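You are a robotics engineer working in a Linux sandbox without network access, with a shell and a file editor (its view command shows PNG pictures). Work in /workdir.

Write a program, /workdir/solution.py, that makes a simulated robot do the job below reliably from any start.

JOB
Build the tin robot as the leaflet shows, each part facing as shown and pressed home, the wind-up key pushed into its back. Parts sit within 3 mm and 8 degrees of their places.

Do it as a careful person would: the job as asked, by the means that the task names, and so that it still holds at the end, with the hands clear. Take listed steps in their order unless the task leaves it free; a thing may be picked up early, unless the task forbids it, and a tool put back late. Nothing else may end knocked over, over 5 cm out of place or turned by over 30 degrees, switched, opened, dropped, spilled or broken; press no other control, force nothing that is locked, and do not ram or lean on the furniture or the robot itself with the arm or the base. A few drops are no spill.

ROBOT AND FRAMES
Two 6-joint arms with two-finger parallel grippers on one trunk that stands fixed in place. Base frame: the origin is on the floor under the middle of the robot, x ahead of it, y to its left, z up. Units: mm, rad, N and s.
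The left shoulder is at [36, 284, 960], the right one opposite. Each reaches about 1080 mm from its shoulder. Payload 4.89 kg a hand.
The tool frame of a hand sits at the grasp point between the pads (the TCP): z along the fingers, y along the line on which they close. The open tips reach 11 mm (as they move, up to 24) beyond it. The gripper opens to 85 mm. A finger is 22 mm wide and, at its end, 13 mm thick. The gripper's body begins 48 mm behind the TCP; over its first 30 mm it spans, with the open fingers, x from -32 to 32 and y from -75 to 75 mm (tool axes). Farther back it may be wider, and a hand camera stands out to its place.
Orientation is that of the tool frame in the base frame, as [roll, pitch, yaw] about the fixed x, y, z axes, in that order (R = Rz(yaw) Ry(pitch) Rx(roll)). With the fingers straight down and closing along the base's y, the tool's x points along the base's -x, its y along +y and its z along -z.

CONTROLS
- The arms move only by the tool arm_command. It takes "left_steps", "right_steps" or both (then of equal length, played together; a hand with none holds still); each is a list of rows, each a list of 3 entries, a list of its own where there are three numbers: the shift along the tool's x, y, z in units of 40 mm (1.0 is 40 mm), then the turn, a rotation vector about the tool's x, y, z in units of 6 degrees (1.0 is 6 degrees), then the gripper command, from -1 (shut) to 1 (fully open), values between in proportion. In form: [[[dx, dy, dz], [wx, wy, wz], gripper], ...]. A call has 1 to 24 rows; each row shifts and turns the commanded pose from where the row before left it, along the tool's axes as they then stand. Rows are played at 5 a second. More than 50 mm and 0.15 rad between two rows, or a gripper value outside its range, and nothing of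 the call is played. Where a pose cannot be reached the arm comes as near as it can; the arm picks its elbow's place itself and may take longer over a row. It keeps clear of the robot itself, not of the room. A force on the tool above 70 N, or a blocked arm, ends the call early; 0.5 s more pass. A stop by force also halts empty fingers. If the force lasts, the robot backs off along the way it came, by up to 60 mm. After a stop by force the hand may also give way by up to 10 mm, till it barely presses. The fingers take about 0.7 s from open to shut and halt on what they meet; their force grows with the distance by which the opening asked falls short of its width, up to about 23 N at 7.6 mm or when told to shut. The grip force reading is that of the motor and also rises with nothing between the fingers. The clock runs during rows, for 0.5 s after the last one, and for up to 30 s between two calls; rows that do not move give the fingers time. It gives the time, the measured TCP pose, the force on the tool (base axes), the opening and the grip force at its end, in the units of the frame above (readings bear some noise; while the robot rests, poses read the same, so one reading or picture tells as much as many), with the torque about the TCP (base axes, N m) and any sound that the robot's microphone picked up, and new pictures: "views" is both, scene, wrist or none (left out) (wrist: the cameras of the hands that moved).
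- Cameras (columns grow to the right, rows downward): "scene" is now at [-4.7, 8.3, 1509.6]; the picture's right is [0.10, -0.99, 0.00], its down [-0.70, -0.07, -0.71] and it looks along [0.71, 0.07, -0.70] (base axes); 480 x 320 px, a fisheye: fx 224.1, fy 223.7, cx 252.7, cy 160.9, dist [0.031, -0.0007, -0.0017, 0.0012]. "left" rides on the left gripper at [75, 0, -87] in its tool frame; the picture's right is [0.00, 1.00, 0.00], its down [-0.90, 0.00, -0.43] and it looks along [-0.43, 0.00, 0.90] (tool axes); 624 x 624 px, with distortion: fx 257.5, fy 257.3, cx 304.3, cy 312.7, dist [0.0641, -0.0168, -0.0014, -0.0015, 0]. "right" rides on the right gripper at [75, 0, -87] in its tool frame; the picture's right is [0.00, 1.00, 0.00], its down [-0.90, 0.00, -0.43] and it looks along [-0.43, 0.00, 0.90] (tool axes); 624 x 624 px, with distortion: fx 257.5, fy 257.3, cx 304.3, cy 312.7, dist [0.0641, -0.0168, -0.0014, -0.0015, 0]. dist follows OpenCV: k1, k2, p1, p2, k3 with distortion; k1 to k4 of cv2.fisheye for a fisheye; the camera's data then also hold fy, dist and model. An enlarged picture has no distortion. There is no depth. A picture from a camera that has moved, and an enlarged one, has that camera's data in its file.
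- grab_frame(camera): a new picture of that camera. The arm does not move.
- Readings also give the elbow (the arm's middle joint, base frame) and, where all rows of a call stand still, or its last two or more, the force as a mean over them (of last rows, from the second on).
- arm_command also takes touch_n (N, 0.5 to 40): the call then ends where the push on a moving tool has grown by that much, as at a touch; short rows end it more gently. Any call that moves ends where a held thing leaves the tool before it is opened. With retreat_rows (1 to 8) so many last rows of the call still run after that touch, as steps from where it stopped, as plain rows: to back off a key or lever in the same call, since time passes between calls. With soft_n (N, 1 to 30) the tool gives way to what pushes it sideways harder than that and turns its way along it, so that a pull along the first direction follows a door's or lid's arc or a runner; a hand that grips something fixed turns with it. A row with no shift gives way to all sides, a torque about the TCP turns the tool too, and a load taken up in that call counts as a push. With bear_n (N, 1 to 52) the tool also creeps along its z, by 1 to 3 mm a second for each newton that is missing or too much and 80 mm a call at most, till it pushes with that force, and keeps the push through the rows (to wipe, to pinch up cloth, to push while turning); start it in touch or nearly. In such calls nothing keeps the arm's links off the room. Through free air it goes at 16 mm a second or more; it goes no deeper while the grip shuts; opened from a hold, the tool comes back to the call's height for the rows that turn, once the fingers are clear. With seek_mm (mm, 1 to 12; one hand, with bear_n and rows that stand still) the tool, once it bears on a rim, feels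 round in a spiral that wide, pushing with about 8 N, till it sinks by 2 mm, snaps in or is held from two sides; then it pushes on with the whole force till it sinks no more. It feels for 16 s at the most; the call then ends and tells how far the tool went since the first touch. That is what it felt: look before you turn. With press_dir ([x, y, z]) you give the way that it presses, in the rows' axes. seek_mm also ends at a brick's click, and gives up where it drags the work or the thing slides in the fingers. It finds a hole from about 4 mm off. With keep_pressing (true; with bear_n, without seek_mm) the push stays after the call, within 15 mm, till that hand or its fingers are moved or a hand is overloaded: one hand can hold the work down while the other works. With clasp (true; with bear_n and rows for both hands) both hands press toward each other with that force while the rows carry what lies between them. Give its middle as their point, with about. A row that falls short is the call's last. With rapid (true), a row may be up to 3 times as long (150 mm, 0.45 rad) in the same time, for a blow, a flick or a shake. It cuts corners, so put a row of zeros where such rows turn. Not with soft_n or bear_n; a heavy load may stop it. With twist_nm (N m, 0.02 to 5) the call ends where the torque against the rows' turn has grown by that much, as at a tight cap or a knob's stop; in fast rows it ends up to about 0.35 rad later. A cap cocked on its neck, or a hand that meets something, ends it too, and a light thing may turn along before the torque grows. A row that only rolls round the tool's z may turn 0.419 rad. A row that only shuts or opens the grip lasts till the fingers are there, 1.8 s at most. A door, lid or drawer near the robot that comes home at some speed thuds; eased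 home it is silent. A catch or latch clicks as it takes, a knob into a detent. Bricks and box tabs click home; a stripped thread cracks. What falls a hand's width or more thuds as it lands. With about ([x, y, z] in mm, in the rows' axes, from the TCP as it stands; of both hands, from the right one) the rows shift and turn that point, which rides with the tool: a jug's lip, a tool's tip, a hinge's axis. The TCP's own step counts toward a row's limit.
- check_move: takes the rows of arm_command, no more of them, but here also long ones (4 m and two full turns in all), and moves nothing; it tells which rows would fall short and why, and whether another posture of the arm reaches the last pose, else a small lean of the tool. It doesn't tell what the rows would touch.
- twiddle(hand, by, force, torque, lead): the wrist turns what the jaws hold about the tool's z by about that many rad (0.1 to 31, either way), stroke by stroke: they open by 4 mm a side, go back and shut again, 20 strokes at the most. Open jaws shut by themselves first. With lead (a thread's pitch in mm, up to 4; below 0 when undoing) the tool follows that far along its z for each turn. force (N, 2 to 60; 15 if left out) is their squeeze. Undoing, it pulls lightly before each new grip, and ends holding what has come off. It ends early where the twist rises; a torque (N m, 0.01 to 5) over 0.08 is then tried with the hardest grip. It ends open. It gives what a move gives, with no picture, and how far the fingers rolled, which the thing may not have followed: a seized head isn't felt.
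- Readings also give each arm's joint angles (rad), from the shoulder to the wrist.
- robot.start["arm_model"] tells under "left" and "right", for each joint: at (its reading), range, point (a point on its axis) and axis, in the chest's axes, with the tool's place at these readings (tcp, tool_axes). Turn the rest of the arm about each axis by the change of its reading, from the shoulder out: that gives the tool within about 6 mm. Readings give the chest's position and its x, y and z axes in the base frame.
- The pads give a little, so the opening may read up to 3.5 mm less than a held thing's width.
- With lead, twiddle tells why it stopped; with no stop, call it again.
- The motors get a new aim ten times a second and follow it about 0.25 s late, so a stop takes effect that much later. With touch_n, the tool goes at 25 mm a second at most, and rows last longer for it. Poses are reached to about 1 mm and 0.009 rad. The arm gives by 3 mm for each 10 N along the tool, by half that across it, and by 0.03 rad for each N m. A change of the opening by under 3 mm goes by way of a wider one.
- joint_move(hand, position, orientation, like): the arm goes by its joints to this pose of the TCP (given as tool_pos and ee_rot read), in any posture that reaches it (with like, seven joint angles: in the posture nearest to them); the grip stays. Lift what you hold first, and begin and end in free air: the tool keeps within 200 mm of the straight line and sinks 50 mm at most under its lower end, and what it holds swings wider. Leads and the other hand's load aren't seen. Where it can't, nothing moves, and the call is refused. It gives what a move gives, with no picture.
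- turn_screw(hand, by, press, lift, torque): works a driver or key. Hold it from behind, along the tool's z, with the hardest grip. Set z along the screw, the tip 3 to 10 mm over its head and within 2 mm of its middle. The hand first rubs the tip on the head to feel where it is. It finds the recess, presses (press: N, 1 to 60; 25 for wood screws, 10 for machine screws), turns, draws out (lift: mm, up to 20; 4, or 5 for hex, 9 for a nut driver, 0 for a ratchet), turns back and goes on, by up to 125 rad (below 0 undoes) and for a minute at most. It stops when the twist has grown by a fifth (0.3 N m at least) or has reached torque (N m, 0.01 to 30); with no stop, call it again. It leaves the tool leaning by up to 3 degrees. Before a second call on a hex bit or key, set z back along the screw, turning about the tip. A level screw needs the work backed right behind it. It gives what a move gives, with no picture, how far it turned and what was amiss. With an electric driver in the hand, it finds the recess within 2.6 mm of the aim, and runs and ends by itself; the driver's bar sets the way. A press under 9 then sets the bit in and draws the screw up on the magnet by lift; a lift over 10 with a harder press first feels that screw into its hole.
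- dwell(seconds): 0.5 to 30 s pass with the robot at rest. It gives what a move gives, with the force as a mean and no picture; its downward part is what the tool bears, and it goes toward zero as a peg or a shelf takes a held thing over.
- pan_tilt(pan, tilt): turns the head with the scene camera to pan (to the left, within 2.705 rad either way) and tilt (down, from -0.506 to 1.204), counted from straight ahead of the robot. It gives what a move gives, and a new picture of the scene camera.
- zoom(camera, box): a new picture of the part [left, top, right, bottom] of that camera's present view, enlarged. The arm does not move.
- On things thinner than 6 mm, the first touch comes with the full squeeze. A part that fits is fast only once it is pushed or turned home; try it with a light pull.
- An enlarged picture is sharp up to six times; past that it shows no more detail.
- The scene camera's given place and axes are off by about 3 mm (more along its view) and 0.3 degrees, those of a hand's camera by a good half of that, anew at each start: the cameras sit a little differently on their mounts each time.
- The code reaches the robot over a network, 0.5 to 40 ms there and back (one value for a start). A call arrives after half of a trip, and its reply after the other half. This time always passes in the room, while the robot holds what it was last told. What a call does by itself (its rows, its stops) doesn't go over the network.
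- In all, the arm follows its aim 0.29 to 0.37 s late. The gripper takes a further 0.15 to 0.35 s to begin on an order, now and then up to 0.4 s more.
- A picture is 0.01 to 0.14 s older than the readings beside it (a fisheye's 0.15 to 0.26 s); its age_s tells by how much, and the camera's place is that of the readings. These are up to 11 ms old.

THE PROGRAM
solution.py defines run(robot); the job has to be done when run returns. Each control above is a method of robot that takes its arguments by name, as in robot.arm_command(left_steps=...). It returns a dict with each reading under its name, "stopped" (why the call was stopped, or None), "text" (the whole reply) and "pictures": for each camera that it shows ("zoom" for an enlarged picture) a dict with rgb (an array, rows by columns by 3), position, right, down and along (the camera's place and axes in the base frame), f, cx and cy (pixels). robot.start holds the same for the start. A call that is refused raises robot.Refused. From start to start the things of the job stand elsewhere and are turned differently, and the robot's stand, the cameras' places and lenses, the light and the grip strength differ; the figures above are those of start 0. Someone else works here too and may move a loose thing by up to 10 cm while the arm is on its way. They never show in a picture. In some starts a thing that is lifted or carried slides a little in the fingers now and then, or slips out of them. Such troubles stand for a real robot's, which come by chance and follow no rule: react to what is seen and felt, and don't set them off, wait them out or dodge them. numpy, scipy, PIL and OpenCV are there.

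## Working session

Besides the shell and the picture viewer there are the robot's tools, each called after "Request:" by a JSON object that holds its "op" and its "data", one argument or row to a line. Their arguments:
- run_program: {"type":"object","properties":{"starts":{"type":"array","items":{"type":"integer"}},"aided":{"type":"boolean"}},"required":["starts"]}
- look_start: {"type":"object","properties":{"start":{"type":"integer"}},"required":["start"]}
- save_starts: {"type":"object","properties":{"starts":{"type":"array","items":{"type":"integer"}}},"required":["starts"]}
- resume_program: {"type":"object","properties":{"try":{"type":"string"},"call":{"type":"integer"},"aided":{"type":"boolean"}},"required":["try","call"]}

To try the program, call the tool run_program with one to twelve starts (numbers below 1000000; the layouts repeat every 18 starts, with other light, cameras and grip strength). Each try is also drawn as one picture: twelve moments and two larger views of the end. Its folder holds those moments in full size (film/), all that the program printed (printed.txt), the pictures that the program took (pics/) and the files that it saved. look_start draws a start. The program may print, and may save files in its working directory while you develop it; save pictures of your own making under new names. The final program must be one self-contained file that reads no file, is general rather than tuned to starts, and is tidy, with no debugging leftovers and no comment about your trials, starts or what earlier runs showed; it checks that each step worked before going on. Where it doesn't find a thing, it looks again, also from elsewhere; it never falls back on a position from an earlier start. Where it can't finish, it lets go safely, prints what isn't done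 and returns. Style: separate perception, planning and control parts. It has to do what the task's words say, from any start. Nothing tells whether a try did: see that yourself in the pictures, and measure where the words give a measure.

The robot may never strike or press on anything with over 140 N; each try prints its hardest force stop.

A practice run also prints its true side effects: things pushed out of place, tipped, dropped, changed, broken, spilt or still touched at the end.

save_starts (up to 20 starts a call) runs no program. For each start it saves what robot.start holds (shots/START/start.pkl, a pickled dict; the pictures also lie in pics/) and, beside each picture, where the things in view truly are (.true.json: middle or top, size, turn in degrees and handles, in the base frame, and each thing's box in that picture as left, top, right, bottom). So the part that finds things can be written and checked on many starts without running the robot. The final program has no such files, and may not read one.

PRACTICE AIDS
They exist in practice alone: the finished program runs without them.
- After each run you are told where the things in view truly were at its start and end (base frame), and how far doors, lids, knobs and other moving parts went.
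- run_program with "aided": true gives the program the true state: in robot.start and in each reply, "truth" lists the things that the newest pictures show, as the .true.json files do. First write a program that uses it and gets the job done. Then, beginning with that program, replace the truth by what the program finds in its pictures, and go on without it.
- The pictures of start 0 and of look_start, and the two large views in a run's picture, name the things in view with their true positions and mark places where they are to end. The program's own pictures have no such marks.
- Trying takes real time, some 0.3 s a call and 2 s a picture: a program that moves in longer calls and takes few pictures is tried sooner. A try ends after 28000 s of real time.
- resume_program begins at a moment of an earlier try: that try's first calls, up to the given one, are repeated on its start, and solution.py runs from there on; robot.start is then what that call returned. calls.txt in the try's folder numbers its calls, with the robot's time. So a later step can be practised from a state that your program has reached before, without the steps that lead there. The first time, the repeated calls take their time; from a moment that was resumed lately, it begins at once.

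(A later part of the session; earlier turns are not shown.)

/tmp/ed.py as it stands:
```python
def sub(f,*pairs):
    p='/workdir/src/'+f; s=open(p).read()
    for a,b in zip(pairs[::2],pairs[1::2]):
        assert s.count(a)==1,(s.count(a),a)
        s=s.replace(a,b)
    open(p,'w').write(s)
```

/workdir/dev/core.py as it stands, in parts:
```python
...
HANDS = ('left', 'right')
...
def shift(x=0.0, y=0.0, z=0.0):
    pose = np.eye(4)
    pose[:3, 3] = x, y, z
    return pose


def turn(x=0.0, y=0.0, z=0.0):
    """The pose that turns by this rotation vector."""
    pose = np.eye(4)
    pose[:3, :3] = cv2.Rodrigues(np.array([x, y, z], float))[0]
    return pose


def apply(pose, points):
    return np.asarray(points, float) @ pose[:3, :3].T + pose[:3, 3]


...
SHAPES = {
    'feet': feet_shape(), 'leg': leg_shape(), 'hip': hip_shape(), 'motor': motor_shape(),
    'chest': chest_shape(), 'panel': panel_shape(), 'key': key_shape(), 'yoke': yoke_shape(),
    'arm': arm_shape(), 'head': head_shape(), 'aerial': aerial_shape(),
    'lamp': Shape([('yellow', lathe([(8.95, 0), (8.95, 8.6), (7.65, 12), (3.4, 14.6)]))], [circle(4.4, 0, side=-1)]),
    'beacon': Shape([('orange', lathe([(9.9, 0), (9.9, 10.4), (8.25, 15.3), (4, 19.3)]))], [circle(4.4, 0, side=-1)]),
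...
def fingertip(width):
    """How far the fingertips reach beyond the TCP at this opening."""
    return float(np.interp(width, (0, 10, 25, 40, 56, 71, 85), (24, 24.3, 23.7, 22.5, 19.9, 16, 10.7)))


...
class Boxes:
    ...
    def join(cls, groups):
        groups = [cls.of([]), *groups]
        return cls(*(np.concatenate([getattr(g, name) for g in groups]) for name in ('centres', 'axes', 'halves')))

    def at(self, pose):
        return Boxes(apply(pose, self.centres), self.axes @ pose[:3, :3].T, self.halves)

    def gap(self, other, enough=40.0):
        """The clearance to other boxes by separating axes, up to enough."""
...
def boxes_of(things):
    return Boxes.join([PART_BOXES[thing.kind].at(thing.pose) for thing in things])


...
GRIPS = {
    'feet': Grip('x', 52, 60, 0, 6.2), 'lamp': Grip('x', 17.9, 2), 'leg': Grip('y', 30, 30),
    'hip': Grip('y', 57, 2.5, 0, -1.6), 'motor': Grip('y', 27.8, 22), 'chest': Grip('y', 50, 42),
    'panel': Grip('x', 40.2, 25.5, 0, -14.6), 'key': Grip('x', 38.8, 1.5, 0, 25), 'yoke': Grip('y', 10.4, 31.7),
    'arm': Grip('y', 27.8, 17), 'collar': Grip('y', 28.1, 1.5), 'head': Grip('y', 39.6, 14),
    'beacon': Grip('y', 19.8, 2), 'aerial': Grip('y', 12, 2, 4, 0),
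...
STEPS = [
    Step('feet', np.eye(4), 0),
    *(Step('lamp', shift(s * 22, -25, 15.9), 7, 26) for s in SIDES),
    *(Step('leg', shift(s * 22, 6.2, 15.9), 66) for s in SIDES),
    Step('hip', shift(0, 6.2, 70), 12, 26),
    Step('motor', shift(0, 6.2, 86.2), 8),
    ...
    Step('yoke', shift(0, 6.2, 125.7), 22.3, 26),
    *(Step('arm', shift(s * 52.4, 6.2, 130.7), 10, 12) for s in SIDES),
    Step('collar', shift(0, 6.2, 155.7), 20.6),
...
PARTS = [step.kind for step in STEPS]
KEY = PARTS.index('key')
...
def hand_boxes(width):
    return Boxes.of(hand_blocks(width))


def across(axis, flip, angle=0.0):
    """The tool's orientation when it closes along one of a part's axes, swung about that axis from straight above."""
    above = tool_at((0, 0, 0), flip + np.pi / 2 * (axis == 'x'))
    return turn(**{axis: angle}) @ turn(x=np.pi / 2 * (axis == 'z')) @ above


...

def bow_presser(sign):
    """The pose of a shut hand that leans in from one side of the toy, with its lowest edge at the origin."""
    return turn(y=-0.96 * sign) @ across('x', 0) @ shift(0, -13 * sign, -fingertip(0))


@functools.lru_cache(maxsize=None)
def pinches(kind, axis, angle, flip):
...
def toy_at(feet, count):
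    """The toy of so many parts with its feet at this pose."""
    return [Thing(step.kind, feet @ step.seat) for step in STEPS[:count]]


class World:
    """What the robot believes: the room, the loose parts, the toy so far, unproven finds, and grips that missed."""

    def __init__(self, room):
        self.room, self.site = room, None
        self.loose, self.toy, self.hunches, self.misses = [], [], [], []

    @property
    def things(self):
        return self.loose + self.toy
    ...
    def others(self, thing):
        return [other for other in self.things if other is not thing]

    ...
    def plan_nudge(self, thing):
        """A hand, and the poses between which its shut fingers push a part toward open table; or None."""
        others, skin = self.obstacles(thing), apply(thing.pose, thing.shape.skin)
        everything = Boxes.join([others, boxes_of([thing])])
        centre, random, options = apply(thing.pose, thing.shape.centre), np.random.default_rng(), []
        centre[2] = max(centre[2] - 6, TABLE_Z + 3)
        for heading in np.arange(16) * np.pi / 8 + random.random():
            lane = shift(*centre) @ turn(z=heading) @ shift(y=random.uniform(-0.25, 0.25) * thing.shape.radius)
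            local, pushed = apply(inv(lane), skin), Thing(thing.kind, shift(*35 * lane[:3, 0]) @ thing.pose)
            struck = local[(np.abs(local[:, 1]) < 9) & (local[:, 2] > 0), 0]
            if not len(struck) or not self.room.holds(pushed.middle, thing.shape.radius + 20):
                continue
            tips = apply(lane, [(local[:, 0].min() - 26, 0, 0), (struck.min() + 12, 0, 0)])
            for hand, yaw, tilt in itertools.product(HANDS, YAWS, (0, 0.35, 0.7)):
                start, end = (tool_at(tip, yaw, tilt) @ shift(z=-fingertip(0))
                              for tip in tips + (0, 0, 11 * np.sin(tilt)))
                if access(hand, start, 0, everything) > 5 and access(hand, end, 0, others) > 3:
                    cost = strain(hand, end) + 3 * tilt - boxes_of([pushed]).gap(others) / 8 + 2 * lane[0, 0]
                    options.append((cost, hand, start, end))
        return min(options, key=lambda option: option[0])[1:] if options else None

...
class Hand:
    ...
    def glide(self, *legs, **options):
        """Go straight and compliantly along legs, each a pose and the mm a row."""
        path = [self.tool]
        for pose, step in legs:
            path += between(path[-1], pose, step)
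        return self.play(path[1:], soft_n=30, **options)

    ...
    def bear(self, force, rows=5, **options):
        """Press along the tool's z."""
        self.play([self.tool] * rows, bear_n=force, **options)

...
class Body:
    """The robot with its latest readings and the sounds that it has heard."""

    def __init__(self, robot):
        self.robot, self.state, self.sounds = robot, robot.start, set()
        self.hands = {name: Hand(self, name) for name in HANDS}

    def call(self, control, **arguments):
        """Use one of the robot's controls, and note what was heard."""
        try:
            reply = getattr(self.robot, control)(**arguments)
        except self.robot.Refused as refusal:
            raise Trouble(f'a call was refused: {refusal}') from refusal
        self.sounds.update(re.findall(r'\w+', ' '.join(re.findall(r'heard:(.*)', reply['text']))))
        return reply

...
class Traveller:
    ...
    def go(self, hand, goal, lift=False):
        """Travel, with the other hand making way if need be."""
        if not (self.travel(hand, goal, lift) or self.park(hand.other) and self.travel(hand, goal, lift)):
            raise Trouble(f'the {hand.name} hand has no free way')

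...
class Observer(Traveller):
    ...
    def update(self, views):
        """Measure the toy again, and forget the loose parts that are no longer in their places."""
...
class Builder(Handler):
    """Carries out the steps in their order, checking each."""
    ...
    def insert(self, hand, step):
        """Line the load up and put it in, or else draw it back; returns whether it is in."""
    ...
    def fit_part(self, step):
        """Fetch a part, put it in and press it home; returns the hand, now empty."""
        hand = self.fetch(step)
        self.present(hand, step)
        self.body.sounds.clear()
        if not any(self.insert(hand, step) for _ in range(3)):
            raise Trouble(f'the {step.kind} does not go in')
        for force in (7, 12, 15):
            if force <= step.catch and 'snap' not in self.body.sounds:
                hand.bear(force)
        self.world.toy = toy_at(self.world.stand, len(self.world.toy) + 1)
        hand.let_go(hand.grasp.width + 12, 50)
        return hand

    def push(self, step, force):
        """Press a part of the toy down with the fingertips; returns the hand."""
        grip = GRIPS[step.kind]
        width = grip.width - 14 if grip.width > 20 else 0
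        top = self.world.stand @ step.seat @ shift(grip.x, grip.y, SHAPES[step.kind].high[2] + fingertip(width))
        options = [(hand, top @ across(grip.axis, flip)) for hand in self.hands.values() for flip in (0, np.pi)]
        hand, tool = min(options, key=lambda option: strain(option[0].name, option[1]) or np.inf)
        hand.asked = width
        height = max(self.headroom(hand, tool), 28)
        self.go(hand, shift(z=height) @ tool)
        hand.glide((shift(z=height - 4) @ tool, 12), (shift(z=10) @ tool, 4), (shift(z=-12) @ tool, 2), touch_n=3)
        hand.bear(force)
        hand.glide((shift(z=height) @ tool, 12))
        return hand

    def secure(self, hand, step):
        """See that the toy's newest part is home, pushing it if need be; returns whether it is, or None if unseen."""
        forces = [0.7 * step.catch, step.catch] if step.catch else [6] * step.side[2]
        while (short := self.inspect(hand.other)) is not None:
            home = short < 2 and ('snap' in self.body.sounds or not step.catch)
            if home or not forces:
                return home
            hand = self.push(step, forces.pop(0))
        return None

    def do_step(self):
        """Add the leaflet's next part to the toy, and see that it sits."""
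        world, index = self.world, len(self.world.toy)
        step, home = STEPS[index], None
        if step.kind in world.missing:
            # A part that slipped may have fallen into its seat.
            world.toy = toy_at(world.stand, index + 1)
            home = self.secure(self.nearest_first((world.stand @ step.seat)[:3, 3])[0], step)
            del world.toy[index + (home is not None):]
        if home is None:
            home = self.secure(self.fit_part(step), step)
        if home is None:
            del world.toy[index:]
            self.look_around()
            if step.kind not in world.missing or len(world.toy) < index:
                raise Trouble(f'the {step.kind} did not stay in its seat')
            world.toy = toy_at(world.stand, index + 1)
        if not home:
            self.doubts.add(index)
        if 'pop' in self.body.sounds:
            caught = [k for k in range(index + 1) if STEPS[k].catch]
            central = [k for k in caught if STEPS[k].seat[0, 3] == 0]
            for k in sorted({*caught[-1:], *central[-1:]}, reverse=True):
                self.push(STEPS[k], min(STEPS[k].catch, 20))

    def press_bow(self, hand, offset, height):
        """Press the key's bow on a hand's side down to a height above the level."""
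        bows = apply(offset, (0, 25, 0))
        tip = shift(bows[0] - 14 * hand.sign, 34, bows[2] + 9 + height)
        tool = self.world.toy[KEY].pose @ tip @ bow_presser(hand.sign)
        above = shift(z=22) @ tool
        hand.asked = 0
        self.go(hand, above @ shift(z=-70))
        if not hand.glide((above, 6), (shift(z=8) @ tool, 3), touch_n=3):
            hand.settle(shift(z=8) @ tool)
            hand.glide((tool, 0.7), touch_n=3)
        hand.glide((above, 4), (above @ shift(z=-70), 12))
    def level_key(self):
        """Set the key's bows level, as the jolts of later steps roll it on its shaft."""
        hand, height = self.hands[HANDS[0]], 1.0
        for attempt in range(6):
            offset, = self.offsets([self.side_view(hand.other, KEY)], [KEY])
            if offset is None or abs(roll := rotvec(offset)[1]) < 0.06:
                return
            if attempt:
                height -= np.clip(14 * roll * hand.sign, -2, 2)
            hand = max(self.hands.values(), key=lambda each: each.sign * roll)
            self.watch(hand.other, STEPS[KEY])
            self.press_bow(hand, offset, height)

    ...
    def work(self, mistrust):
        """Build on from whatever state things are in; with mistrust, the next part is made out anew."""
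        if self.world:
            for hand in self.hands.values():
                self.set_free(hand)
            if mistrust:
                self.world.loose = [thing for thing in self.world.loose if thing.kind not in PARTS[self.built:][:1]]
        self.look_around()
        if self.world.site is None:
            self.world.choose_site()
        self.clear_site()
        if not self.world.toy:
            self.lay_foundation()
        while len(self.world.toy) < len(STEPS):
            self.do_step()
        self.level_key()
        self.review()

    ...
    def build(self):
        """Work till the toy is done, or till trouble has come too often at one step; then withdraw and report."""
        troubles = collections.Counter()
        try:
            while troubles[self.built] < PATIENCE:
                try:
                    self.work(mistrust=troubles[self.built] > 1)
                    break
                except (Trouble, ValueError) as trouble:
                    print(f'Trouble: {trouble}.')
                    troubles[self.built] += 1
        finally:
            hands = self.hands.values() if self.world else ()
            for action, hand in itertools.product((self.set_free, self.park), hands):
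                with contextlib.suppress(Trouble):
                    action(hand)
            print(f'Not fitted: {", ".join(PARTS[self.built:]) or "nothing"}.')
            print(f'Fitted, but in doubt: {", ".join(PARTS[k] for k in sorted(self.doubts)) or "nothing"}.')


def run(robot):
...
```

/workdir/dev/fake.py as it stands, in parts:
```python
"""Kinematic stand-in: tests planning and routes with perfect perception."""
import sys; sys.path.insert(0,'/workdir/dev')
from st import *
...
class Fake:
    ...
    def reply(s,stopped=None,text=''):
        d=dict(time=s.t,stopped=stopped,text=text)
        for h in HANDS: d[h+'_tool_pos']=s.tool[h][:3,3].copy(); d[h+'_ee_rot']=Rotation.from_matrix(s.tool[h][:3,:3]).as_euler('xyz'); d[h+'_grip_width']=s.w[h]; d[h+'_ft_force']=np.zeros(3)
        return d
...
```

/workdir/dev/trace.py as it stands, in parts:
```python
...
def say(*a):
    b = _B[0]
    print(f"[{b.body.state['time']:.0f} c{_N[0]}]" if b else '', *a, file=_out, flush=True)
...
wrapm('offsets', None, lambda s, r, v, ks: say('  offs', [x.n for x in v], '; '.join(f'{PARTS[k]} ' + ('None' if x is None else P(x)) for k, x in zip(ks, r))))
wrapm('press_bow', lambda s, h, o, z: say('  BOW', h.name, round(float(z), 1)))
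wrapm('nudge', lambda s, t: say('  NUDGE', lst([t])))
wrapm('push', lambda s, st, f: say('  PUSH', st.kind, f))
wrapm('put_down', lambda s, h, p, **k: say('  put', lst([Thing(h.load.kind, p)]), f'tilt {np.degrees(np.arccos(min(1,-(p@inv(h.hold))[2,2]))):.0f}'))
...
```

```bash
cd /workdir; for s in 15 1; do echo == $s; grep -E "PUSH|bear_n': (20|12)|TROUBLE|SLIP|pop|badge" runs/036_start$s/trace.txt | cut -c1-170; sed -n '/state 17 aerial/,$p' runs/036_start$s/trace.txt | grep -v "fit " | cut -c1-900 | tail -16; done; cat dev/ends.py; python3 dev/ends.py runs/036_start*
```

```text
== 15
[81 c34]   badge hip 663.4,144.6,-106 16 1.26
[89 c37]   badge chest 778.0,134.0,-163 17 -0.36
[92 c39]   badge head 663.5,-42.2,0 18 1.7
[94 c41]   badge yoke 891.4,123.0,-107 19 -0.38
[246 c106]    > r {'bear_n': 12} [-3.1 -1.  10.7] w 18.1 z 781.8 heard: snap 
[276 c124]   PUSH lamp 20
[282 c127]    > r {'bear_n': 20} [-5.6 -3.  20.8] w 0.0 z 794.1  
[429 c202]   badge chest 700.8,1.4,91 56 -0.35
[485 c235]   PUSH chest 20
[495 c239]    > l {'bear_n': 20} [-4.2 -0.1 17.5] w 37.4 z 908.9 heard: pop 
[564 c272]   badge yoke 696.0,1.2,-90 74 1.74
[609 c294]   PUSH arm 12
[614 c297]    > r {'bear_n': 12} [-1.1  0.8 11.4] w 13.8 z 919.1 heard: pop 
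[617 c298]   PUSH yoke 20
[627 c302]    > l {'bear_n': 20} [-0.6  1.5 20.2] w 0.0 z 940.3 heard: pop 
[661 c320]   PUSH arm 12
[671 c324]    > l {'bear_n': 12} [-1.4 -0.7 12. ] w 14.2 z 919.3 heard: pop 
[674 c325]   PUSH yoke 20
[679 c328]    > l {'bear_n': 20} [-2.   1.7 19.3] w 0.0 z 940.8  
[714 c345]   PUSH arm 12
[724 c349]    > l {'bear_n': 12} [-0.4 -1.  11.3] w 14.3 z 919.1 heard: pop 
[727 c350]   PUSH yoke 20
[731 c353]    > l {'bear_n': 20} [-1.5  2.3 20.1] w 0.0 z 940.5 heard: pop 
[773 c374]   PUSH head 18.2
[811 c393]    > r {'bear_n': 12} [-1.1 -1.3 10.9] w 20.0 z 968.4 heard: snap 
[872 c427]   PUSH aerial 20
[881 c431]    > l {'bear_n': 20} [ 0.3 -2.3 20. ] w 0.0 z 1001.3  
[884 c432]   PUSH beacon 20
[889 c435]    > l {'bear_n': 20} [-1.6  1.6 20.2] w 0.0 z 984.0  
[992 c478]   badge hip 695.7,0.9,-89 112 1.37
[992 c478]   badge yoke 697.3,0.7,-89 112 1.68
[992 c478]   badge head 696.9,0.6,-89 112 1.52
[904 c441]   BOW right 1.0
[918 c446]   offs [107] key [-1.   0.4 -1.7] r[ -3.7 -11.7   0.2]
[918 c446]   BOW right -1.0
[932 c452]   offs [108] key [-0.1  0.2 -2. ] r[ -3.6 -11.7  -0.2]
[932 c452]   BOW right -3.0
[946 c458]   offs [109] key [ 0.2  0.3 -1.8] r[-3.3  3.5 -1.7]
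[954 c460]   BOW left -2.1
[968 c465]   offs [110] key [ 1.7  0.4 -1.6] r[-3.8  3.5 -2.7]
[968 c465]   BOW left -3.0
[984 c473]   offs [111] key [ 2.1  0.5 -1.4] r[-3.4 -1.  -2. ]
[992 c478]   offs [112, 113] lamp [-0.3 -0.1 -0.6] r[2.7 0.5 1.8]; lamp [-0.6 -0.5 -0.6] r[-0.2  1.3 -1.2]; leg [-0.2  0.4 -1.4] r[ 0.  -0.2  1.6]; leg [ 0.2  0.1 -0.6] r[ 0.2 -0.3 -2.8]; hip [-0.  -0.4  0. ] r[ 0.5 -0.1  0.1]; chest [ 0.6  0.2 -0.9] r[ 0.1 -0.  -0.4]; panel [-0.4 -0.1 -0.8] r[ 2.  -0.3 -0.4]; key [ 1.   0.1 -1.3] r[-3.2 -1.6 -2.3]; yoke [0.2 0.  0.1] r[ 0.3 -0.2  0.1]; arm [-0.   0.1 -0.1] r[-0.1 -1.7 -1.1]; arm [-0.3  0.2  0.5] r[ 0.2 -0.1  0.4]; head [0.2 0.1 0.2] r[ 0.  -0.4  0.3]; beacon [0.5 0.1 0.4] r[ 0.  -0.8  2. ]; aerial [ 0.1 -0.2  0.2] r[-0.9  0.2  0.4]; aerial [ 0.2 -0.   0.3] r[0.5 0.7 3.1]
[992 c478]   badge hip 695.7,0.9,-89 112 1.37
[992 c478]   badge yoke 697.3,0.7,-89 112 1.68
[992 c478]   badge head 696.9,0.6,-89 112 1.52
[1004 c480] == state end call 480 cpu 102
[1004 c480] toy [690.9   1.  740.9] r[  0.    0.2 -89.2]
== 1
[87 c35]   badge hip 665.2,236.7,-47 16 1.45
[94 c38]   badge chest 609.4,351.3,-47 17 -0.36
[98 c40]   badge head 787.3,-83.7,-69 18 -0.35
[103 c42]   badge yoke 836.5,92.5,-102 19 1.51
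[217 c95]    > r {'bear_n': 12} [-3.6 -2.2 12.1] w 18.0 z 782.1 heard: snap 
[221 c98]   PUSH lamp 20
[233 c102]    > l {'bear_n': 20} [-4.5  3.3 19.4] w 0.1 z 794.0  
[392 c182]   badge chest 690.3,57.3,90 50 -0.34
[467 c218]   PUSH chest 20
[475 c221]    > r {'bear_n': 20} [-1.9 -2.1 20.9] w 37.1 z 910.2  
[531 c253]   badge yoke 684.1,57.9,-90 68 1.54
[561 c268]   SLIP arm w 0.1 [ 664.  -216.3  999.3]
[561 c268] TROUBLE in go the arm slipped
[667 c318]   PUSH arm 12
[677 c322]    > r {'bear_n': 12} [-0.6  1.9 11.3] w 13.8 z 919.2 heard: pop, pop 
[680 c323]   PUSH yoke 20
[685 c326]    > r {'bear_n': 20} [-1.7 -2.  19.7] w 0.0 z 940.6 heard: pop 
[795 c369]   PUSH arm 12
[805 c373]    > r {'bear_n': 12} [-0.7 -0.3 10.2] w 14.2 z 918.7 heard: pop, pop 
[808 c374]   PUSH yoke 20
[813 c377]    > r {'bear_n': 20} [-1.5 -1.4 19.4] w 0.0 z 940.6 heard: pop 
[844 c393]   PUSH arm 12
[849 c396]    > r {'bear_n': 12} [-1.3 -2.7 11.6] w 13.8 z 918.7 heard: pop, pop 
[852 c397]   PUSH yoke 20
[856 c400]    > r {'bear_n': 20} [-2.2 -2.5 18.4] w 0.1 z 941.0  
[882 c409]   SLIP head w 0.1 [724.9   9.1 965.2]
[882 c409] TROUBLE in go the head slipped
[1021 c466]   badge head 650.1,-148.9,135 123 2.17
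[1066 c483]    > r {'bear_n': 12} [-3.6 -1.5 11.1] w 40.0 z 946.6  
[1104 c502]    > r {'bear_n': 12} [-1.6 -0.8 11.5] w 19.7 z 967.1 heard: snap 
[1167 c537]   PUSH aerial 20
[1172 c540]    > r {'bear_n': 20} [-0.5 -2.7 18.2] w 0.0 z 1001.4  
[1174 c541]   PUSH beacon 20
[1179 c544]    > r {'bear_n': 20} [-1.9 -1.  20.6] w 0.0 z 984.3  
[1255 c578]   badge hip 684.6,58.4,-90 145 1.27
[1255 c578]   badge yoke 686.0,58.1,-90 145 1.6
[1255 c578]   badge head 685.5,58.0,-90 145 1.62
[1179 c544]    > r {'bear_n': 20} [-1.9 -1.  20.6] w 0.0 z 984.3  
[1187 c548]   offs [140] key [ 0.9  0.1 -1.7] r[-3.3 11.4 -0.3]
[1187 c548]   BOW left 1.0
[1205 c556]   offs [141] key [ 0.6  0.1 -1.9] r[-3.2 11.4 -0.2]
[1205 c556]   BOW left -1.0
[1218 c561]   offs [142] key [ 2.2  0.4 -1.4] r[-3.  11.1  0.1]
[1218 c561]   BOW left -3.0
[1232 c566]   offs [143] key [ 1.7  0.3 -1.2] r[-3.   3.7  0.9]
[1232 c566]   BOW left -3.9
[1247 c573]   offs [144] key [ 1.1  0.2 -1.5] r[-3.   1.9  1. ]
[1255 c578]   offs [145, 146] lamp [ 0.6  0.3 -0.8] r[2.6 0.6 0.5]; lamp [ 0.2  0.4 -0.2] r[-1.4  0.5  0.9]; leg [-0.3 -0.2 -0.8] r[-0.5  0.1  0.1]; leg [-0.4 -0.1 -0.7] r[-0.4  0.4  1.4]; hip [-0.2 -0.2  0.2] r[-0.   0.7  0.2]; chest [-0.1  0.1  0.2] r[-0.  -0.5 -0.2]; panel [ 0.5  0.2 -0.3] r[ 0.8 -0.1 -0.1]; key [ 0.4 -0.3 -1.8] r[-3.  1.  1.]; yoke [-0.1 -0.2  0.8] r[ 0.1 -0.2 -0.3]; arm [0.6 0.7 0.2] r[ 0.6 -1.   0.1]; arm [-0.1  0.1  0.9] r[-0.1 -0.4 -0.3]; head [0.1 0.3 0.4] r[-1.   0.7 -0.9]; beacon [ 0.2  0.2 -0.5] r[ 0.2 -0.5  0.3]; aerial [-0.4 -0.3  0.7] r[-0.3 -0.8 -0.3]; aerial [-0.3 -0.3 -0.2] r[ 0.4 -1.5 -0. ]
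[1255 c578]   badge hip 684.6,58.4,-90 145 1.27
[1255 c578]   badge yoke 686.0,58.1,-90 145 1.6
[1255 c578]   badge head 685.5,58.0,-90 145 1.62
[1268 c580] == state end call 580 cpu 177
[1268 c580] toy [680.1  58.6 740.8] r[  0.2   0.1 -89.8]
import sys, glob, os
from PIL import Image, ImageDraw
rows=[]
for d in sys.argv[1:]:
    fs=sorted(glob.glob(d+'/pics/*.png'), key=lambda f:int(os.path.basename(f).split('_')[0]))
    z=[f for f in fs if 'zoom' in f][-2:]
    rows.append((d,z))
S=480
cols=4
n=sum(len(z) for _,z in rows)
im=Image.new('RGB',(S*cols,S*((n+cols-1)//cols)))
k=0
for d,z in rows:
    for f in z:
        p=Image.open(f).convert('RGB'); p.thumbnail((S,S))
        ImageDraw.Draw(p).text((4,4),os.path.basename(d),fill=(255,255,0))
        im.paste(p,(S*(k%cols),S*(k//cols))); k+=1
im.save('/tmp/ends.png')
```

View /tmp/ends.png

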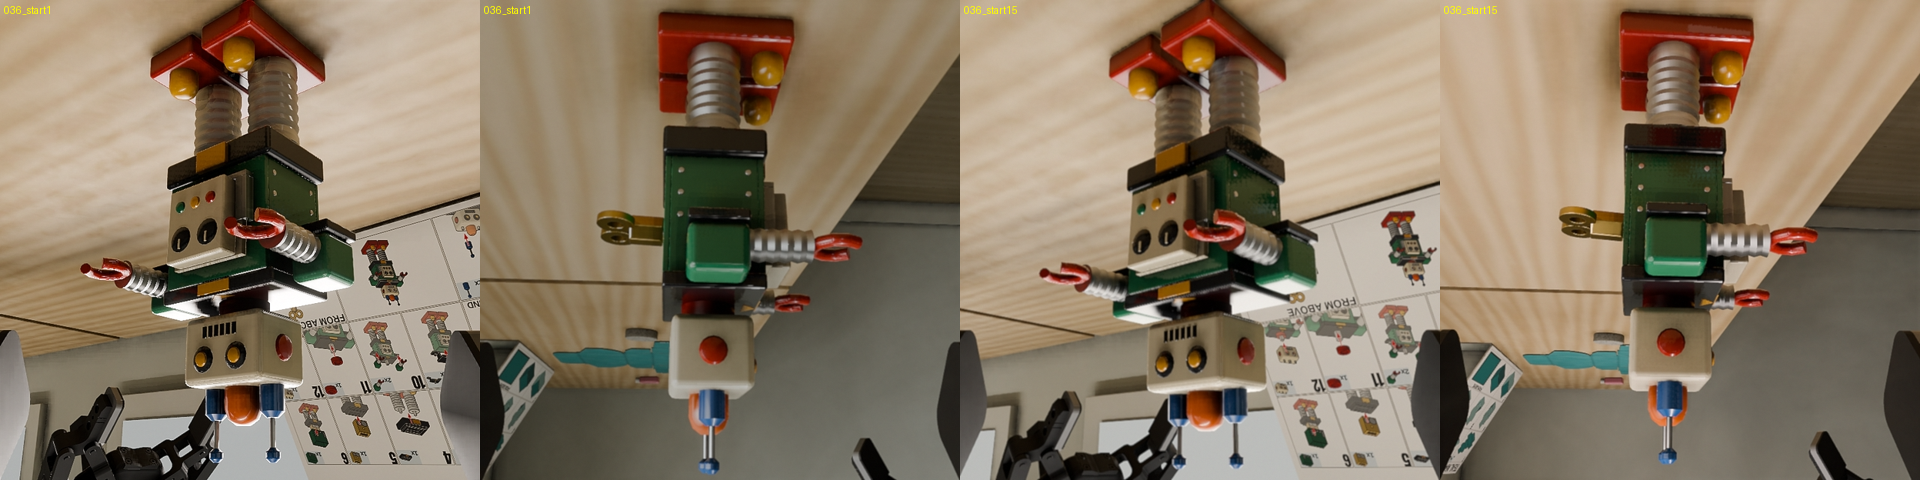

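```bash
cd /workdir; for s in 15 1; do echo == $s; grep -E "PUSH|heard|== state" runs/036_start$s/trace.txt | cut -c1-130 | sed 's/ | stopped.*//' | sed -n '/state 7/,/state 16/p'; done; grep -rn "pop" runs/0[012]*/printed.txt runs/0[012]*/trace.txt 2>/dev/null | cut -c1-220 | head -20
```

```text
== 15
[403 c190] == state 7 chest call 190 cpu 54
[436 c207]    > l {'bear_n': 6} [-0.4 -0.1  6.7] w 50.1 z 890.6 heard: snap 
[440 c210] == state 8 panel call 210 cpu 59
[485 c235]   PUSH chest 20
[495 c239]    > l {'bear_n': 20} [-4.2 -0.1 17.5] w 37.4 z 908.9 heard: pop 
[498 c240] == state 9 key call 240 cpu 64
[536 c261] == state 10 yoke call 261 cpu 68
[569 c275]    > l {'bear_n': 7} [-0.6  0.7  6.6] w 10.1 z 923.6 heard: snap 
[574 c278] == state 11 arm call 278 cpu 71
[603 c291]    > r {'soft_n': 30, 'touch_n': 3} [-0.4 -0.2  0.7] w 27.6 z 912.8 heard: snap
[609 c294]   PUSH arm 12
[614 c297]    > r {'bear_n': 12} [-1.1  0.8 11.4] w 13.8 z 919.1 heard: pop 
[617 c298]   PUSH yoke 20
[624 c301]    > l {'soft_n': 30, 'touch_n': 3} [ 0.6 -0.2  0.1] w 0.0 z 941.3 heard: snap
[627 c302]    > l {'bear_n': 20} [-0.6  1.5 20.2] w 0.0 z 940.3 heard: pop 
[630 c303] == state 12 arm call 303 cpu 74
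[656 c317]    > r {'soft_n': 30, 'touch_n': 3} [0.2 0.8 0.5] w 27.9 z 912.6 heard: snap, snap
[661 c320]   PUSH arm 12
[671 c324]    > l {'bear_n': 12} [-1.4 -0.7 12. ] w 14.2 z 919.3 heard: pop 
[674 c325]   PUSH yoke 20
[676 c327]    > l {'soft_n': 30, 'touch_n': 3} [-0.4  0.1  1.9] w 0.0 z 941.3 heard: snap
[682 c329] == state 13 collar call 329 cpu 76
[714 c345]   PUSH arm 12
[724 c349]    > l {'bear_n': 12} [-0.4 -1.  11.3] w 14.3 z 919.1 heard: pop 
[727 c350]   PUSH yoke 20
[728 c352]    > l {'soft_n': 30, 'touch_n': 3} [0.3 1.4 0.5] w 0.0 z 941.4 heard: snap
[731 c353]    > l {'bear_n': 20} [-1.5  2.3 20.1] w 0.0 z 940.5 heard: pop 
[734 c354] == state 14 head call 354 cpu 79
[762 c367]    > r {'soft_n': 30, 'touch_n': 3} [ 0.4 -0.1 -1.8] w 40.0 z 950.8 heard: snap
[773 c374]   PUSH head 18.2
[780 c377]    > l {'bear_n': 18.2} [-2.1  1.2 15.4] w 25.4 z 964.9 heard: snap 
[783 c379] == state 15 beacon call 379 cpu 83
[811 c393]    > r {'bear_n': 12} [-1.1 -1.3 10.9] w 20.0 z 968.4 heard: snap 
[815 c396] == state 16 aerial call 396 cpu 85
== 1
[365 c170] == state 7 chest call 170 cpu 52
[400 c187]    > l {'bear_n': 7} [-0.3  0.6  5.2] w 50.2 z 895.3 heard: snap 
[405 c190] == state 8 panel call 190 cpu 57
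[467 c218]   PUSH chest 20
[478 c222] == state 9 key call 222 cpu 61
[512 c244] == state 10 yoke call 244 cpu 66
[537 c258]    > l {'bear_n': 7} [-1.1  0.7  5.9] w 9.8 z 923.9 heard: snap 
[542 c261] == state 11 arm call 261 cpu 68
[556 c268]    > r {} [-0.3 -0.3  0.9] w 0.1 z 999.2 heard: thud
[561 c268] == state look_around call 268 cpu 69
[635 c302] == state 11 arm call 302 cpu 86
[662 c315]    > l {'soft_n': 30, 'touch_n': 3} [-0.3 -0.1  1.3] w 27.7 z 912.9 heard: snap
[667 c318]   PUSH arm 12
[677 c322]    > r {'bear_n': 12} [-0.6  1.9 11.3] w 13.8 z 919.2 heard: pop, pop 
[680 c323]   PUSH yoke 20
[682 c325]    > r {'soft_n': 30, 'touch_n': 3} [ 1.1 -0.4  0. ] w 0.0 z 941.4 heard: snap
[685 c326]    > r {'bear_n': 20} [-1.7 -2.  19.7] w 0.0 z 940.6 heard: pop 
[688 c327] == state 12 arm call 327 cpu 88
[790 c365]    > l {'soft_n': 30, 'touch_n': 3} [0.1 1.2 0. ] w 27.9 z 922.9 heard: snap
[795 c369]   PUSH arm 12
[802 c372]    > r {'soft_n': 30, 'touch_n': 3} [ 0.4 -0.1  0.2] w 14.2 z 919.8 heard: snap
[805 c373]    > r {'bear_n': 12} [-0.7 -0.3 10.2] w 14.2 z 918.7 heard: pop, pop 
[808 c374]   PUSH yoke 20
[810 c376]    > r {'soft_n': 30, 'touch_n': 3} [ 1.1 -0.5  0.4] w 0.0 z 941.8 heard: snap, snap, snap
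[813 c377]    > r {'bear_n': 20} [-1.5 -1.4 19.4] w 0.0 z 940.6 heard: pop 
[816 c378] == state 13 collar call 378 cpu 108
[844 c393]   PUSH arm 12
[849 c396]    > r {'bear_n': 12} [-1.3 -2.7 11.6] w 13.8 z 918.7 heard: pop, pop 
[852 c397]   PUSH yoke 20
[854 c399]    > r {'soft_n': 30, 'touch_n': 3} [ 0.6 -0.8  0.5] w 0.1 z 941.5 heard: snap, snap, snap
[859 c401] == state 14 head call 401 cpu 110
[878 c409]    > r {} [ 0.2 -0.5 -1.4] w 0.1 z 965.1 heard: thud
[882 c409] == state look_around call 409 cpu 110
[924 c432] == state 14 head call 432 cpu 135
[1068 c484]    > r {'bear_n': 15} [-2.9 -1.5 13.3] w 40.0 z 942.4 heard: snap 
[1073 c487] == state 15 beacon call 487 cpu 156
[1104 c502]    > r {'bear_n': 12} [-1.6 -0.8 11.5] w 19.7 z 967.1 heard: snap 
[1109 c505] == state 16 aerial call 505 cpu 157
runs/016_start0/printed.txt:1:[472.7] shut left [806.1 -44.6 898.9] F[-4.2  0.4 18. ] w50.4 g22.5 heard: pop
```

```bash
cd /workdir; grep -n "sounds" src/*.py; cat > /tmp/e3.py <<'E'
import sys; sys.path.insert(0,'/workdir/dev')
from ed import sub
sub('f_control.py', '''    """The robot with its latest readings and the sounds that it has heard."""
''', '''    """The robot with its latest readings, the sounds heard lately, and the count of catches that hold."""
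''')
sub('f_control.py', '''        self.robot, self.state, self.sounds = robot, robot.start, set()
''', '''        self.robot, self.state, self.sounds, self.latched = robot, robot.start, set(), 0
''')
sub('f_control.py', '''        """Use one of the robot's controls, and note what was heard."""
''', '''        """Use one of the robot's controls, and note what was heard: a catch snaps as it takes, pops as it lets go."""
''')
sub('f_control.py', '''        self.sounds.update(re.findall(r'\\w+', ' '.join(re.findall(r'heard:(.*)', reply['text']))))
''', '''        heard = re.findall(r'\\w+', ' '.join(re.findall(r'heard:(.*)', reply['text'])))
        self.sounds.update(heard)
        self.latched += heard.count('snap') - heard.count('pop')
''')
sub('e_grasp.py', '''shift(s * 52.4, 6.2, 130.7), 10, 12)''', '''shift(s * 52.4, 6.2, 130.7), 10, 6)''')
sub('e_grasp.py', '''def bow_presser(sign):
    """The pose of a shut hand that leans in from one side of the toy, with its lowest edge at the origin."""
    return turn(y=-0.96 * sign) @ across('x', 0) @ shift(0, -13 * sign, -fingertip(0))


''', '')
sub('e_grasp.py', '''class World:
''', '''def pushes(step):
    """The opening, and the tool's poses in the frame of the feet, with which the fingertips rest on a seated part."""
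    grip = GRIPS[step.kind]
    width = grip.width - 14 if grip.width > 20 else 0
    top = step.seat @ shift(grip.x, grip.y, SHAPES[step.kind].high[2] + fingertip(width))
    return width, [top @ across(grip.axis, flip) for flip in (0, np.pi)]


def exposed_catches(count):
    """The steps, the latest first, of those parts with a catch that the fingertips can get at in a toy of so many."""
    toy = toy_at(np.eye(4), count)
    for k in reversed(range(count)):
        width, tools = pushes(STEPS[k])
        later = boxes_of(toy[:k] + toy[k + 1:])
        if STEPS[k].catch and all(hand_boxes(round(width)).at(tool).gap(later) > 3 for tool in tools):
            yield STEPS[k]


def bow_press(sign, height):
    """The pose, in the frame of the feet, of a shut hand that leans in from one side onto the key's nearer bow."""
    edge = STEPS[KEY].seat @ shift(-14 * sign, 34, height)
    return edge @ turn(y=-0.96 * sign) @ across('x', 0) @ shift(0, -13 * sign, -fingertip(0))


class World:
''')
sub('e_grasp.py', 'later = boxes_of', 'others = boxes_of')
sub('e_grasp.py', '.gap(later)', '.gap(others)')
sub('g_job.py', '''            if force <= step.catch and 'snap' not in self.body.sounds:
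''', '''            if force <= step.catch and ('snap' not in self.body.sounds or self.unlatched(self.built + 1)):
''')
sub('g_job.py', '''    def push(self, step, force):
        """Press a part of the toy down with the fingertips; returns the hand."""
        grip = GRIPS[step.kind]
        width = grip.width - 14 if grip.width > 20 else 0
        top = self.world.stand @ step.seat @ shift(grip.x, grip.y, SHAPES[step.kind].high[2] + fingertip(width))
        options = [(hand, top @ across(grip.axis, flip)) for hand in self.hands.values() for flip in (0, np.pi)]
''', '''    def push(self, step, force=0):
        """Tap a part of the toy down with the fingertips, and bear on it if a force is given; returns the hand."""
        width, tools = pushes(step)
        options = [(hand, self.world.stand @ tool) for hand in self.hands.values() for tool in tools]
''')
sub('g_job.py', '''        hand.bear(force)
        hand.glide((shift(z=height) @ tool, 12))
''', '''        if force:
            hand.bear(force)
        hand.glide((shift(z=height) @ tool, 12))
''')
sub('g_job.py', '''        forces = [0.7 * step.catch, step.catch] if step.catch else [6] * step.side[2]
''', '''        forces = [0, 0.7 * step.catch, step.catch] if step.catch else [6] * step.side[2]
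''')
sub('g_job.py', '''        if 'pop' in self.body.sounds:
            caught = [k for k in range(index + 1) if STEPS[k].catch]
            central = [k for k in caught if STEPS[k].seat[0, 3] == 0]
            for k in sorted({*caught[-1:], *central[-1:]}, reverse=True):
                self.push(STEPS[k], min(STEPS[k].catch, 20))

    def press_bow(self, hand, offset, height):
        """Press the key's bow on a hand's side down to a height above the level."""
        bows = apply(offset, (0, 25, 0))
        tip = shift(bows[0] - 14 * hand.sign, 34, bows[2] + 9 + height)
        tool = self.world.toy[KEY].pose @ tip @ bow_presser(hand.sign)
''', '''        if 'pop' in self.body.sounds:
            self.relatch()

    def unlatched(self, count):
        """How many catches of a toy of so many parts do not hold, by what was heard."""
        return max(sum(step.catch > 0 for step in STEPS[:count]) - self.body.latched, 0)

    def relatch(self):
        """Tap the parts in turn till every catch has taken; hard pressing would only spring others."""
        for force, step in itertools.product((0, 5, 0), exposed_catches(self.built)):
            if self.unlatched(self.built):
                self.push(step, force)

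    def press_bow(self, hand, height):
        """Press the key's bow on a hand's side down to a height above the key's seat."""
        tool = self.world.stand @ bow_press(hand.sign, height)
''')
sub('g_job.py', '''        hand, height = self.hands[HANDS[0]], 1.0
''', '''        hand, height = self.hands[HANDS[0]], 3.4
''')
sub('g_job.py', 'for attempt in range(6):', 'for attempt in range(8):')
sub('g_job.py', '''                height -= np.clip(14 * roll * hand.sign, -2, 2)
''', '''                height -= np.clip(9 * roll * hand.sign, -1.5, 1.5)
''')
sub('g_job.py', 'self.press_bow(hand, offset, height)', 'self.press_bow(hand, height)')
sub('g_job.py', '''        self.level_key()
''', '''        self.relatch()
        self.level_key()
''')
sub('g_job.py', '''            print(f'Fitted, but in doubt: {", ".join(PARTS[k] for k in sorted(self.doubts)) or "nothing"}.')
''', '''            print(f'Fitted, but in doubt: {", ".join(PARTS[k] for k in sorted(self.doubts)) or "nothing"}.')
            print(f'Catches not heard to hold: {self.unlatched(self.built)}.')
''')
E
python3 /tmp/e3.py; sed -i "s/lambda s, h, o, z: say('  BOW'/lambda s, h, z: say('  BOW'/; s/wrapm('push', lambda s, st, f: say('  PUSH', st.kind, f))/wrapm('push', lambda s, st, f=0: say('  PUSH', st.kind, st.seat[0, 3], f, 'unlatched', s.unlatched(s.built)))/" dev/trace.py; ./build.sh; awk 'length>120' solution.py; python3 - <<'E'
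import sys; sys.path.insert(0,'/workdir/dev')
from core import *
for n in range(1,19): print(n, PARTS[n-1], [(s.kind,float(s.seat[0,3])) for s in exposed_catches(n)])
E
```

```text
src/f_control.py:131:    """The robot with its latest readings and the sounds that it has heard."""
src/f_control.py:134:        self.robot, self.state, self.sounds = robot, robot.start, set()
src/f_control.py:143:        self.sounds.update(re.findall(r'\w+', ' '.join(re.findall(r'heard:(.*)', reply['text']))))
src/g_job.py:513:        self.body.sounds.clear()
src/g_job.py:517:            if force <= step.catch and 'snap' not in self.body.sounds:
src/g_job.py:542:            home = short < 2 and ('snap' in self.body.sounds or not step.catch)
src/g_job.py:567:        if 'pop' in self.body.sounds:
1 feet []
2 lamp [('lamp', -22.0)]
3 lamp [('lamp', 22.0), ('lamp', -22.0)]
4 leg []
5 leg []
6 hip [('hip', 0.0)]
7 motor [('hip', 0.0)]
8 chest [('chest', 0.0)]
9 panel [('chest', 0.0)]
10 key [('chest', 0.0)]
11 yoke [('yoke', 0.0)]
12 arm [('yoke', 0.0)]
13 arm [('yoke', 0.0)]
14 collar [('yoke', 0.0)]
15 head [('head', 0.0)]
16 beacon [('beacon', 0.0), ('head', 0.0)]
17 aerial [('aerial', -18.6), ('beacon', 0.0), ('head', 0.0)]
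18 aerial [('aerial', 18.6), ('aerial', -18.6), ('beacon', 0.0), ('head', 0.0)]
```

```bash
cd /workdir; sed -i 's/\.gap(others) > 3 for tool in tools/.gap(others) > 2 for tool in tools/' src/e_grasp.py; cat > dev/x_pop.py <<'E'

_sec = Builder.secure
def secure(self, hand, step):
    r = _sec(self, hand, step); k = len(self.world.toy) - 1
    if k in POPS:
        say('INJECT'); self.push(STEPS[POPS[k][0]], POPS[k][1]); say('after inject', self.unlatched(self.built))
    return r
Builder.secure = secure
_rl = Builder.relatch
def relatch(self):
    _rl(self); say('RELATCHED', self.unlatched(self.built), self.body.latched)
Builder.relatch = relatch
POPS = {5: (5, 26), 8: (7, 22), 10: (10, 26), 11: (11, 6), 12: (12, 12), 13: (11, 12), 15: (15, 26)}
E
./build.sh; python3 - <<'E'
import sys; sys.path.insert(0,'/workdir/dev')
from core import *
for n in range(11,19): print(n, PARTS[n-1], [(s.kind,float(s.seat[0,3])) for s in exposed_catches(n)])
E
python3 dev/fake.py "range(0,6)" | cut -c1-200; ./build.sh dev TIME_CAP=3000 dev/x_pop.py
```

```text
11 yoke [('yoke', 0.0)]
12 arm [('arm', -52.4), ('yoke', 0.0)]
13 arm [('arm', 52.4), ('arm', -52.4), ('yoke', 0.0)]
14 collar [('arm', 52.4), ('arm', -52.4), ('yoke', 0.0)]
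15 head [('head', 0.0), ('arm', 52.4), ('arm', -52.4)]
16 beacon [('beacon', 0.0), ('head', 0.0), ('arm', 52.4), ('arm', -52.4)]
17 aerial [('aerial', -18.6), ('beacon', 0.0), ('head', 0.0), ('arm', 52.4)]
18 aerial [('aerial', 18.6), ('aerial', -18.6), ('beacon', 0.0), ('head', 0.0)]
0 parts 18 t 736 calls 303 pics 112 takes 23 parks 4 cpu 9 [] {'Catches not heard to hold: 0.'}
1 parts 18 t 716 calls 289 pics 108 takes 20 parks 8 cpu 9 [] {'Catches not heard to hold: 0.'}
2 parts 18 t 836 calls 329 pics 116 takes 25 parks 5 cpu 15 [] {'Catches not heard to hold: 0.'}
3 parts 18 t 793 calls 321 pics 116 takes 24 parks 7 cpu 10 [] {'Catches not heard to hold: 0.'}
4 parts 18 t 742 calls 301 pics 109 takes 21 parks 11 cpu 9 [] {'Catches not heard to hold: 0.'}
5 parts 18 t 786 calls 314 pics 114 takes 23 parks 7 cpu 13 [] {'Catches not heard to hold: 0.'}
```

Request:
{"op": "run_program", "data": {
  "starts": [6,8]
}}

```text
start 6: the program ran to its end; ended at 1338 s after 614 calls; force stops 0; side effects: none; picture: runs/037_start6/film.png
truly, at the start (base frame, mm): robot foot unit middle [696.0, 100.0, 781.0], turned 65.0 degrees; ribbed leg middle [938.0, 340.0, 767.0], turned -16.0 degrees; ribbed leg middle [856.0, -11.0, 767.0], turned 35.0 degrees; clockwork motor middle [896.0, -104.0, 762.0], turned -159.0 degrees; dial panel middle [916.0, -395.0, 761.0], turned -42.0 degrees; wind-up key middle [767.0, -436.0, 747.0], turned 146.0 degrees; neck collar middle [796.0, -164.0, 744.0], turned 88.0 degrees; toe lamp middle [775.0, 4.0, 747.0], turned 104.0 degrees; toe lamp middle [760.0, -320.0, 747.0], turned 89.0 degrees; hip block middle [838.0, 157.0, 752.0], turned 146.0 degrees; chest shell middle [649.0, 236.0, 771.0], turned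 119.0 degrees; shoulder yoke middle [647.0, -134.0, 765.0], turned -82.0 degrees; claw arm middle [739.0, 319.0, 752.0], turned 0.0 degrees; claw arm middle [967.0, -329.0, 752.0], turned 88.0 degrees; robot head middle [757.0, -58.0, 761.0], turned 27.0 degrees; head beacon middle [841.0, -414.0, 749.0], turned -34.0 degrees
truly, at the end (base frame, mm): robot foot unit middle [668.0, 44.0, 781.0], turned -90.0 degrees; ribbed leg middle [673.0, 66.0, 783.0], turned -114.0 degrees; ribbed leg middle [674.0, 22.0, 783.0], turned 105.0 degrees; clockwork motor middle [673.0, 44.0, 848.0], turned -89.0 degrees; dial panel middle [641.0, 44.0, 859.0], turned -89.0 degrees; wind-up key middle [700.0, 45.0, 855.0], turned -88.0 degrees; neck collar middle [674.0, 44.0, 901.0], turned 153.0 degrees; toe lamp middle [643.0, 22.0, 763.0], turned 163.0 degrees; toe lamp middle [643.0, 66.0, 763.0], turned 101.0 degrees; hip block middle [672.0, 44.0, 822.0], turned -89.0 degrees; chest shell middle [671.0, 44.0, 857.0], turned -89.0 degrees; shoulder yoke middle [674.0, 44.0, 892.0], turned -89.0 degrees; claw arm middle [647.0, 96.0, 884.0], turned -90.0 degrees; claw arm middle [649.0, -8.0, 884.0], turned -89.0 degrees; robot head middle [674.0, 44.0, 927.0], turned -89.0 degrees; head beacon middle [674.0, 44.0, 951.0], turned 52.0 degrees
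Not fitted: nothing.
Fitted, but in doubt: nothing.
Catches not heard to hold: 1.
parts 18 time 1338.5 calls 614 cpu 90

start 8: the program ran to its end; ended at 1123 s after 527 calls; force stops 0; side effects: none; picture: runs/037_start8/film.png
truly, at the start (base frame, mm): robot foot unit middle [929.0, 41.0, 781.0], turned -88.0 degrees; ribbed leg middle [711.0, 199.0, 767.0], turned 32.0 degrees; ribbed leg middle [755.0, 23.0, 767.0], turned -31.0 degrees; clockwork motor middle [671.0, -347.0, 762.0], turned 36.0 degrees; dial panel middle [886.0, -356.0, 761.0], turned 106.0 degrees; wind-up key middle [709.0, -92.0, 747.0], turned 179.0 degrees; neck collar middle [629.0, -58.0, 744.0], turned 79.0 degrees; toe lamp middle [732.0, -217.0, 747.0], turned 65.0 degrees; toe lamp middle [727.0, -160.0, 747.0], turned 176.0 degrees; hip block middle [633.0, 222.0, 752.0], turned 84.0 degrees; chest shell middle [782.0, 285.0, 771.0], turned 8.0 degrees; shoulder yoke middle [878.0, 255.0, 765.0], turned 100.0 degrees; claw arm middle [922.0, 402.0, 752.0], turned -84.0 degrees; claw arm middle [785.0, -173.0, 752.0], turned 175.0 degrees; robot head middle [837.0, -51.0, 761.0], turned 34.0 degrees; head beacon middle [855.0, -268.0, 749.0], turned 63.0 degrees
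truly, at the end (base frame, mm): robot foot unit middle [729.0, 46.0, 781.0], turned -90.0 degrees; ribbed leg middle [735.0, 68.0, 783.0], turned -53.0 degrees; ribbed leg middle [735.0, 24.0, 783.0], turned 56.0 degrees; dial panel middle [702.0, 46.0, 859.0], turned -90.0 degrees; wind-up key middle [761.0, 46.0, 855.0], turned -91.0 degrees; neck collar middle [735.0, 46.0, 901.0], turned 168.0 degrees; toe lamp middle [704.0, 68.0, 763.0], turned 78.0 degrees; toe lamp middle [704.0, 24.0, 763.0], turned -115.0 degrees; hip block middle [734.0, 46.0, 822.0], turned -90.0 degrees; chest shell middle [732.0, 46.0, 857.0], turned -90.0 degrees; shoulder yoke middle [735.0, 46.0, 892.0], turned -89.0 degrees; claw arm middle [710.0, -6.0, 884.0], turned -90.0 degrees; claw arm middle [709.0, 98.0, 884.0], turned -90.0 degrees; robot head middle [735.0, 46.0, 927.0], turned -90.0 degrees; head beacon middle [735.0, 46.0, 951.0], turned 141.0 degrees; aerial middle [735.0, 64.0, 960.0], turned 87.0 degrees
Trouble: the hip slipped.
Trouble: the yoke slipped.
Not fitted: nothing.
Fitted, but in doubt: nothing.
Catches not heard to hold: 0.
parts 18 time 1123.4 calls 527 cpu 147
```

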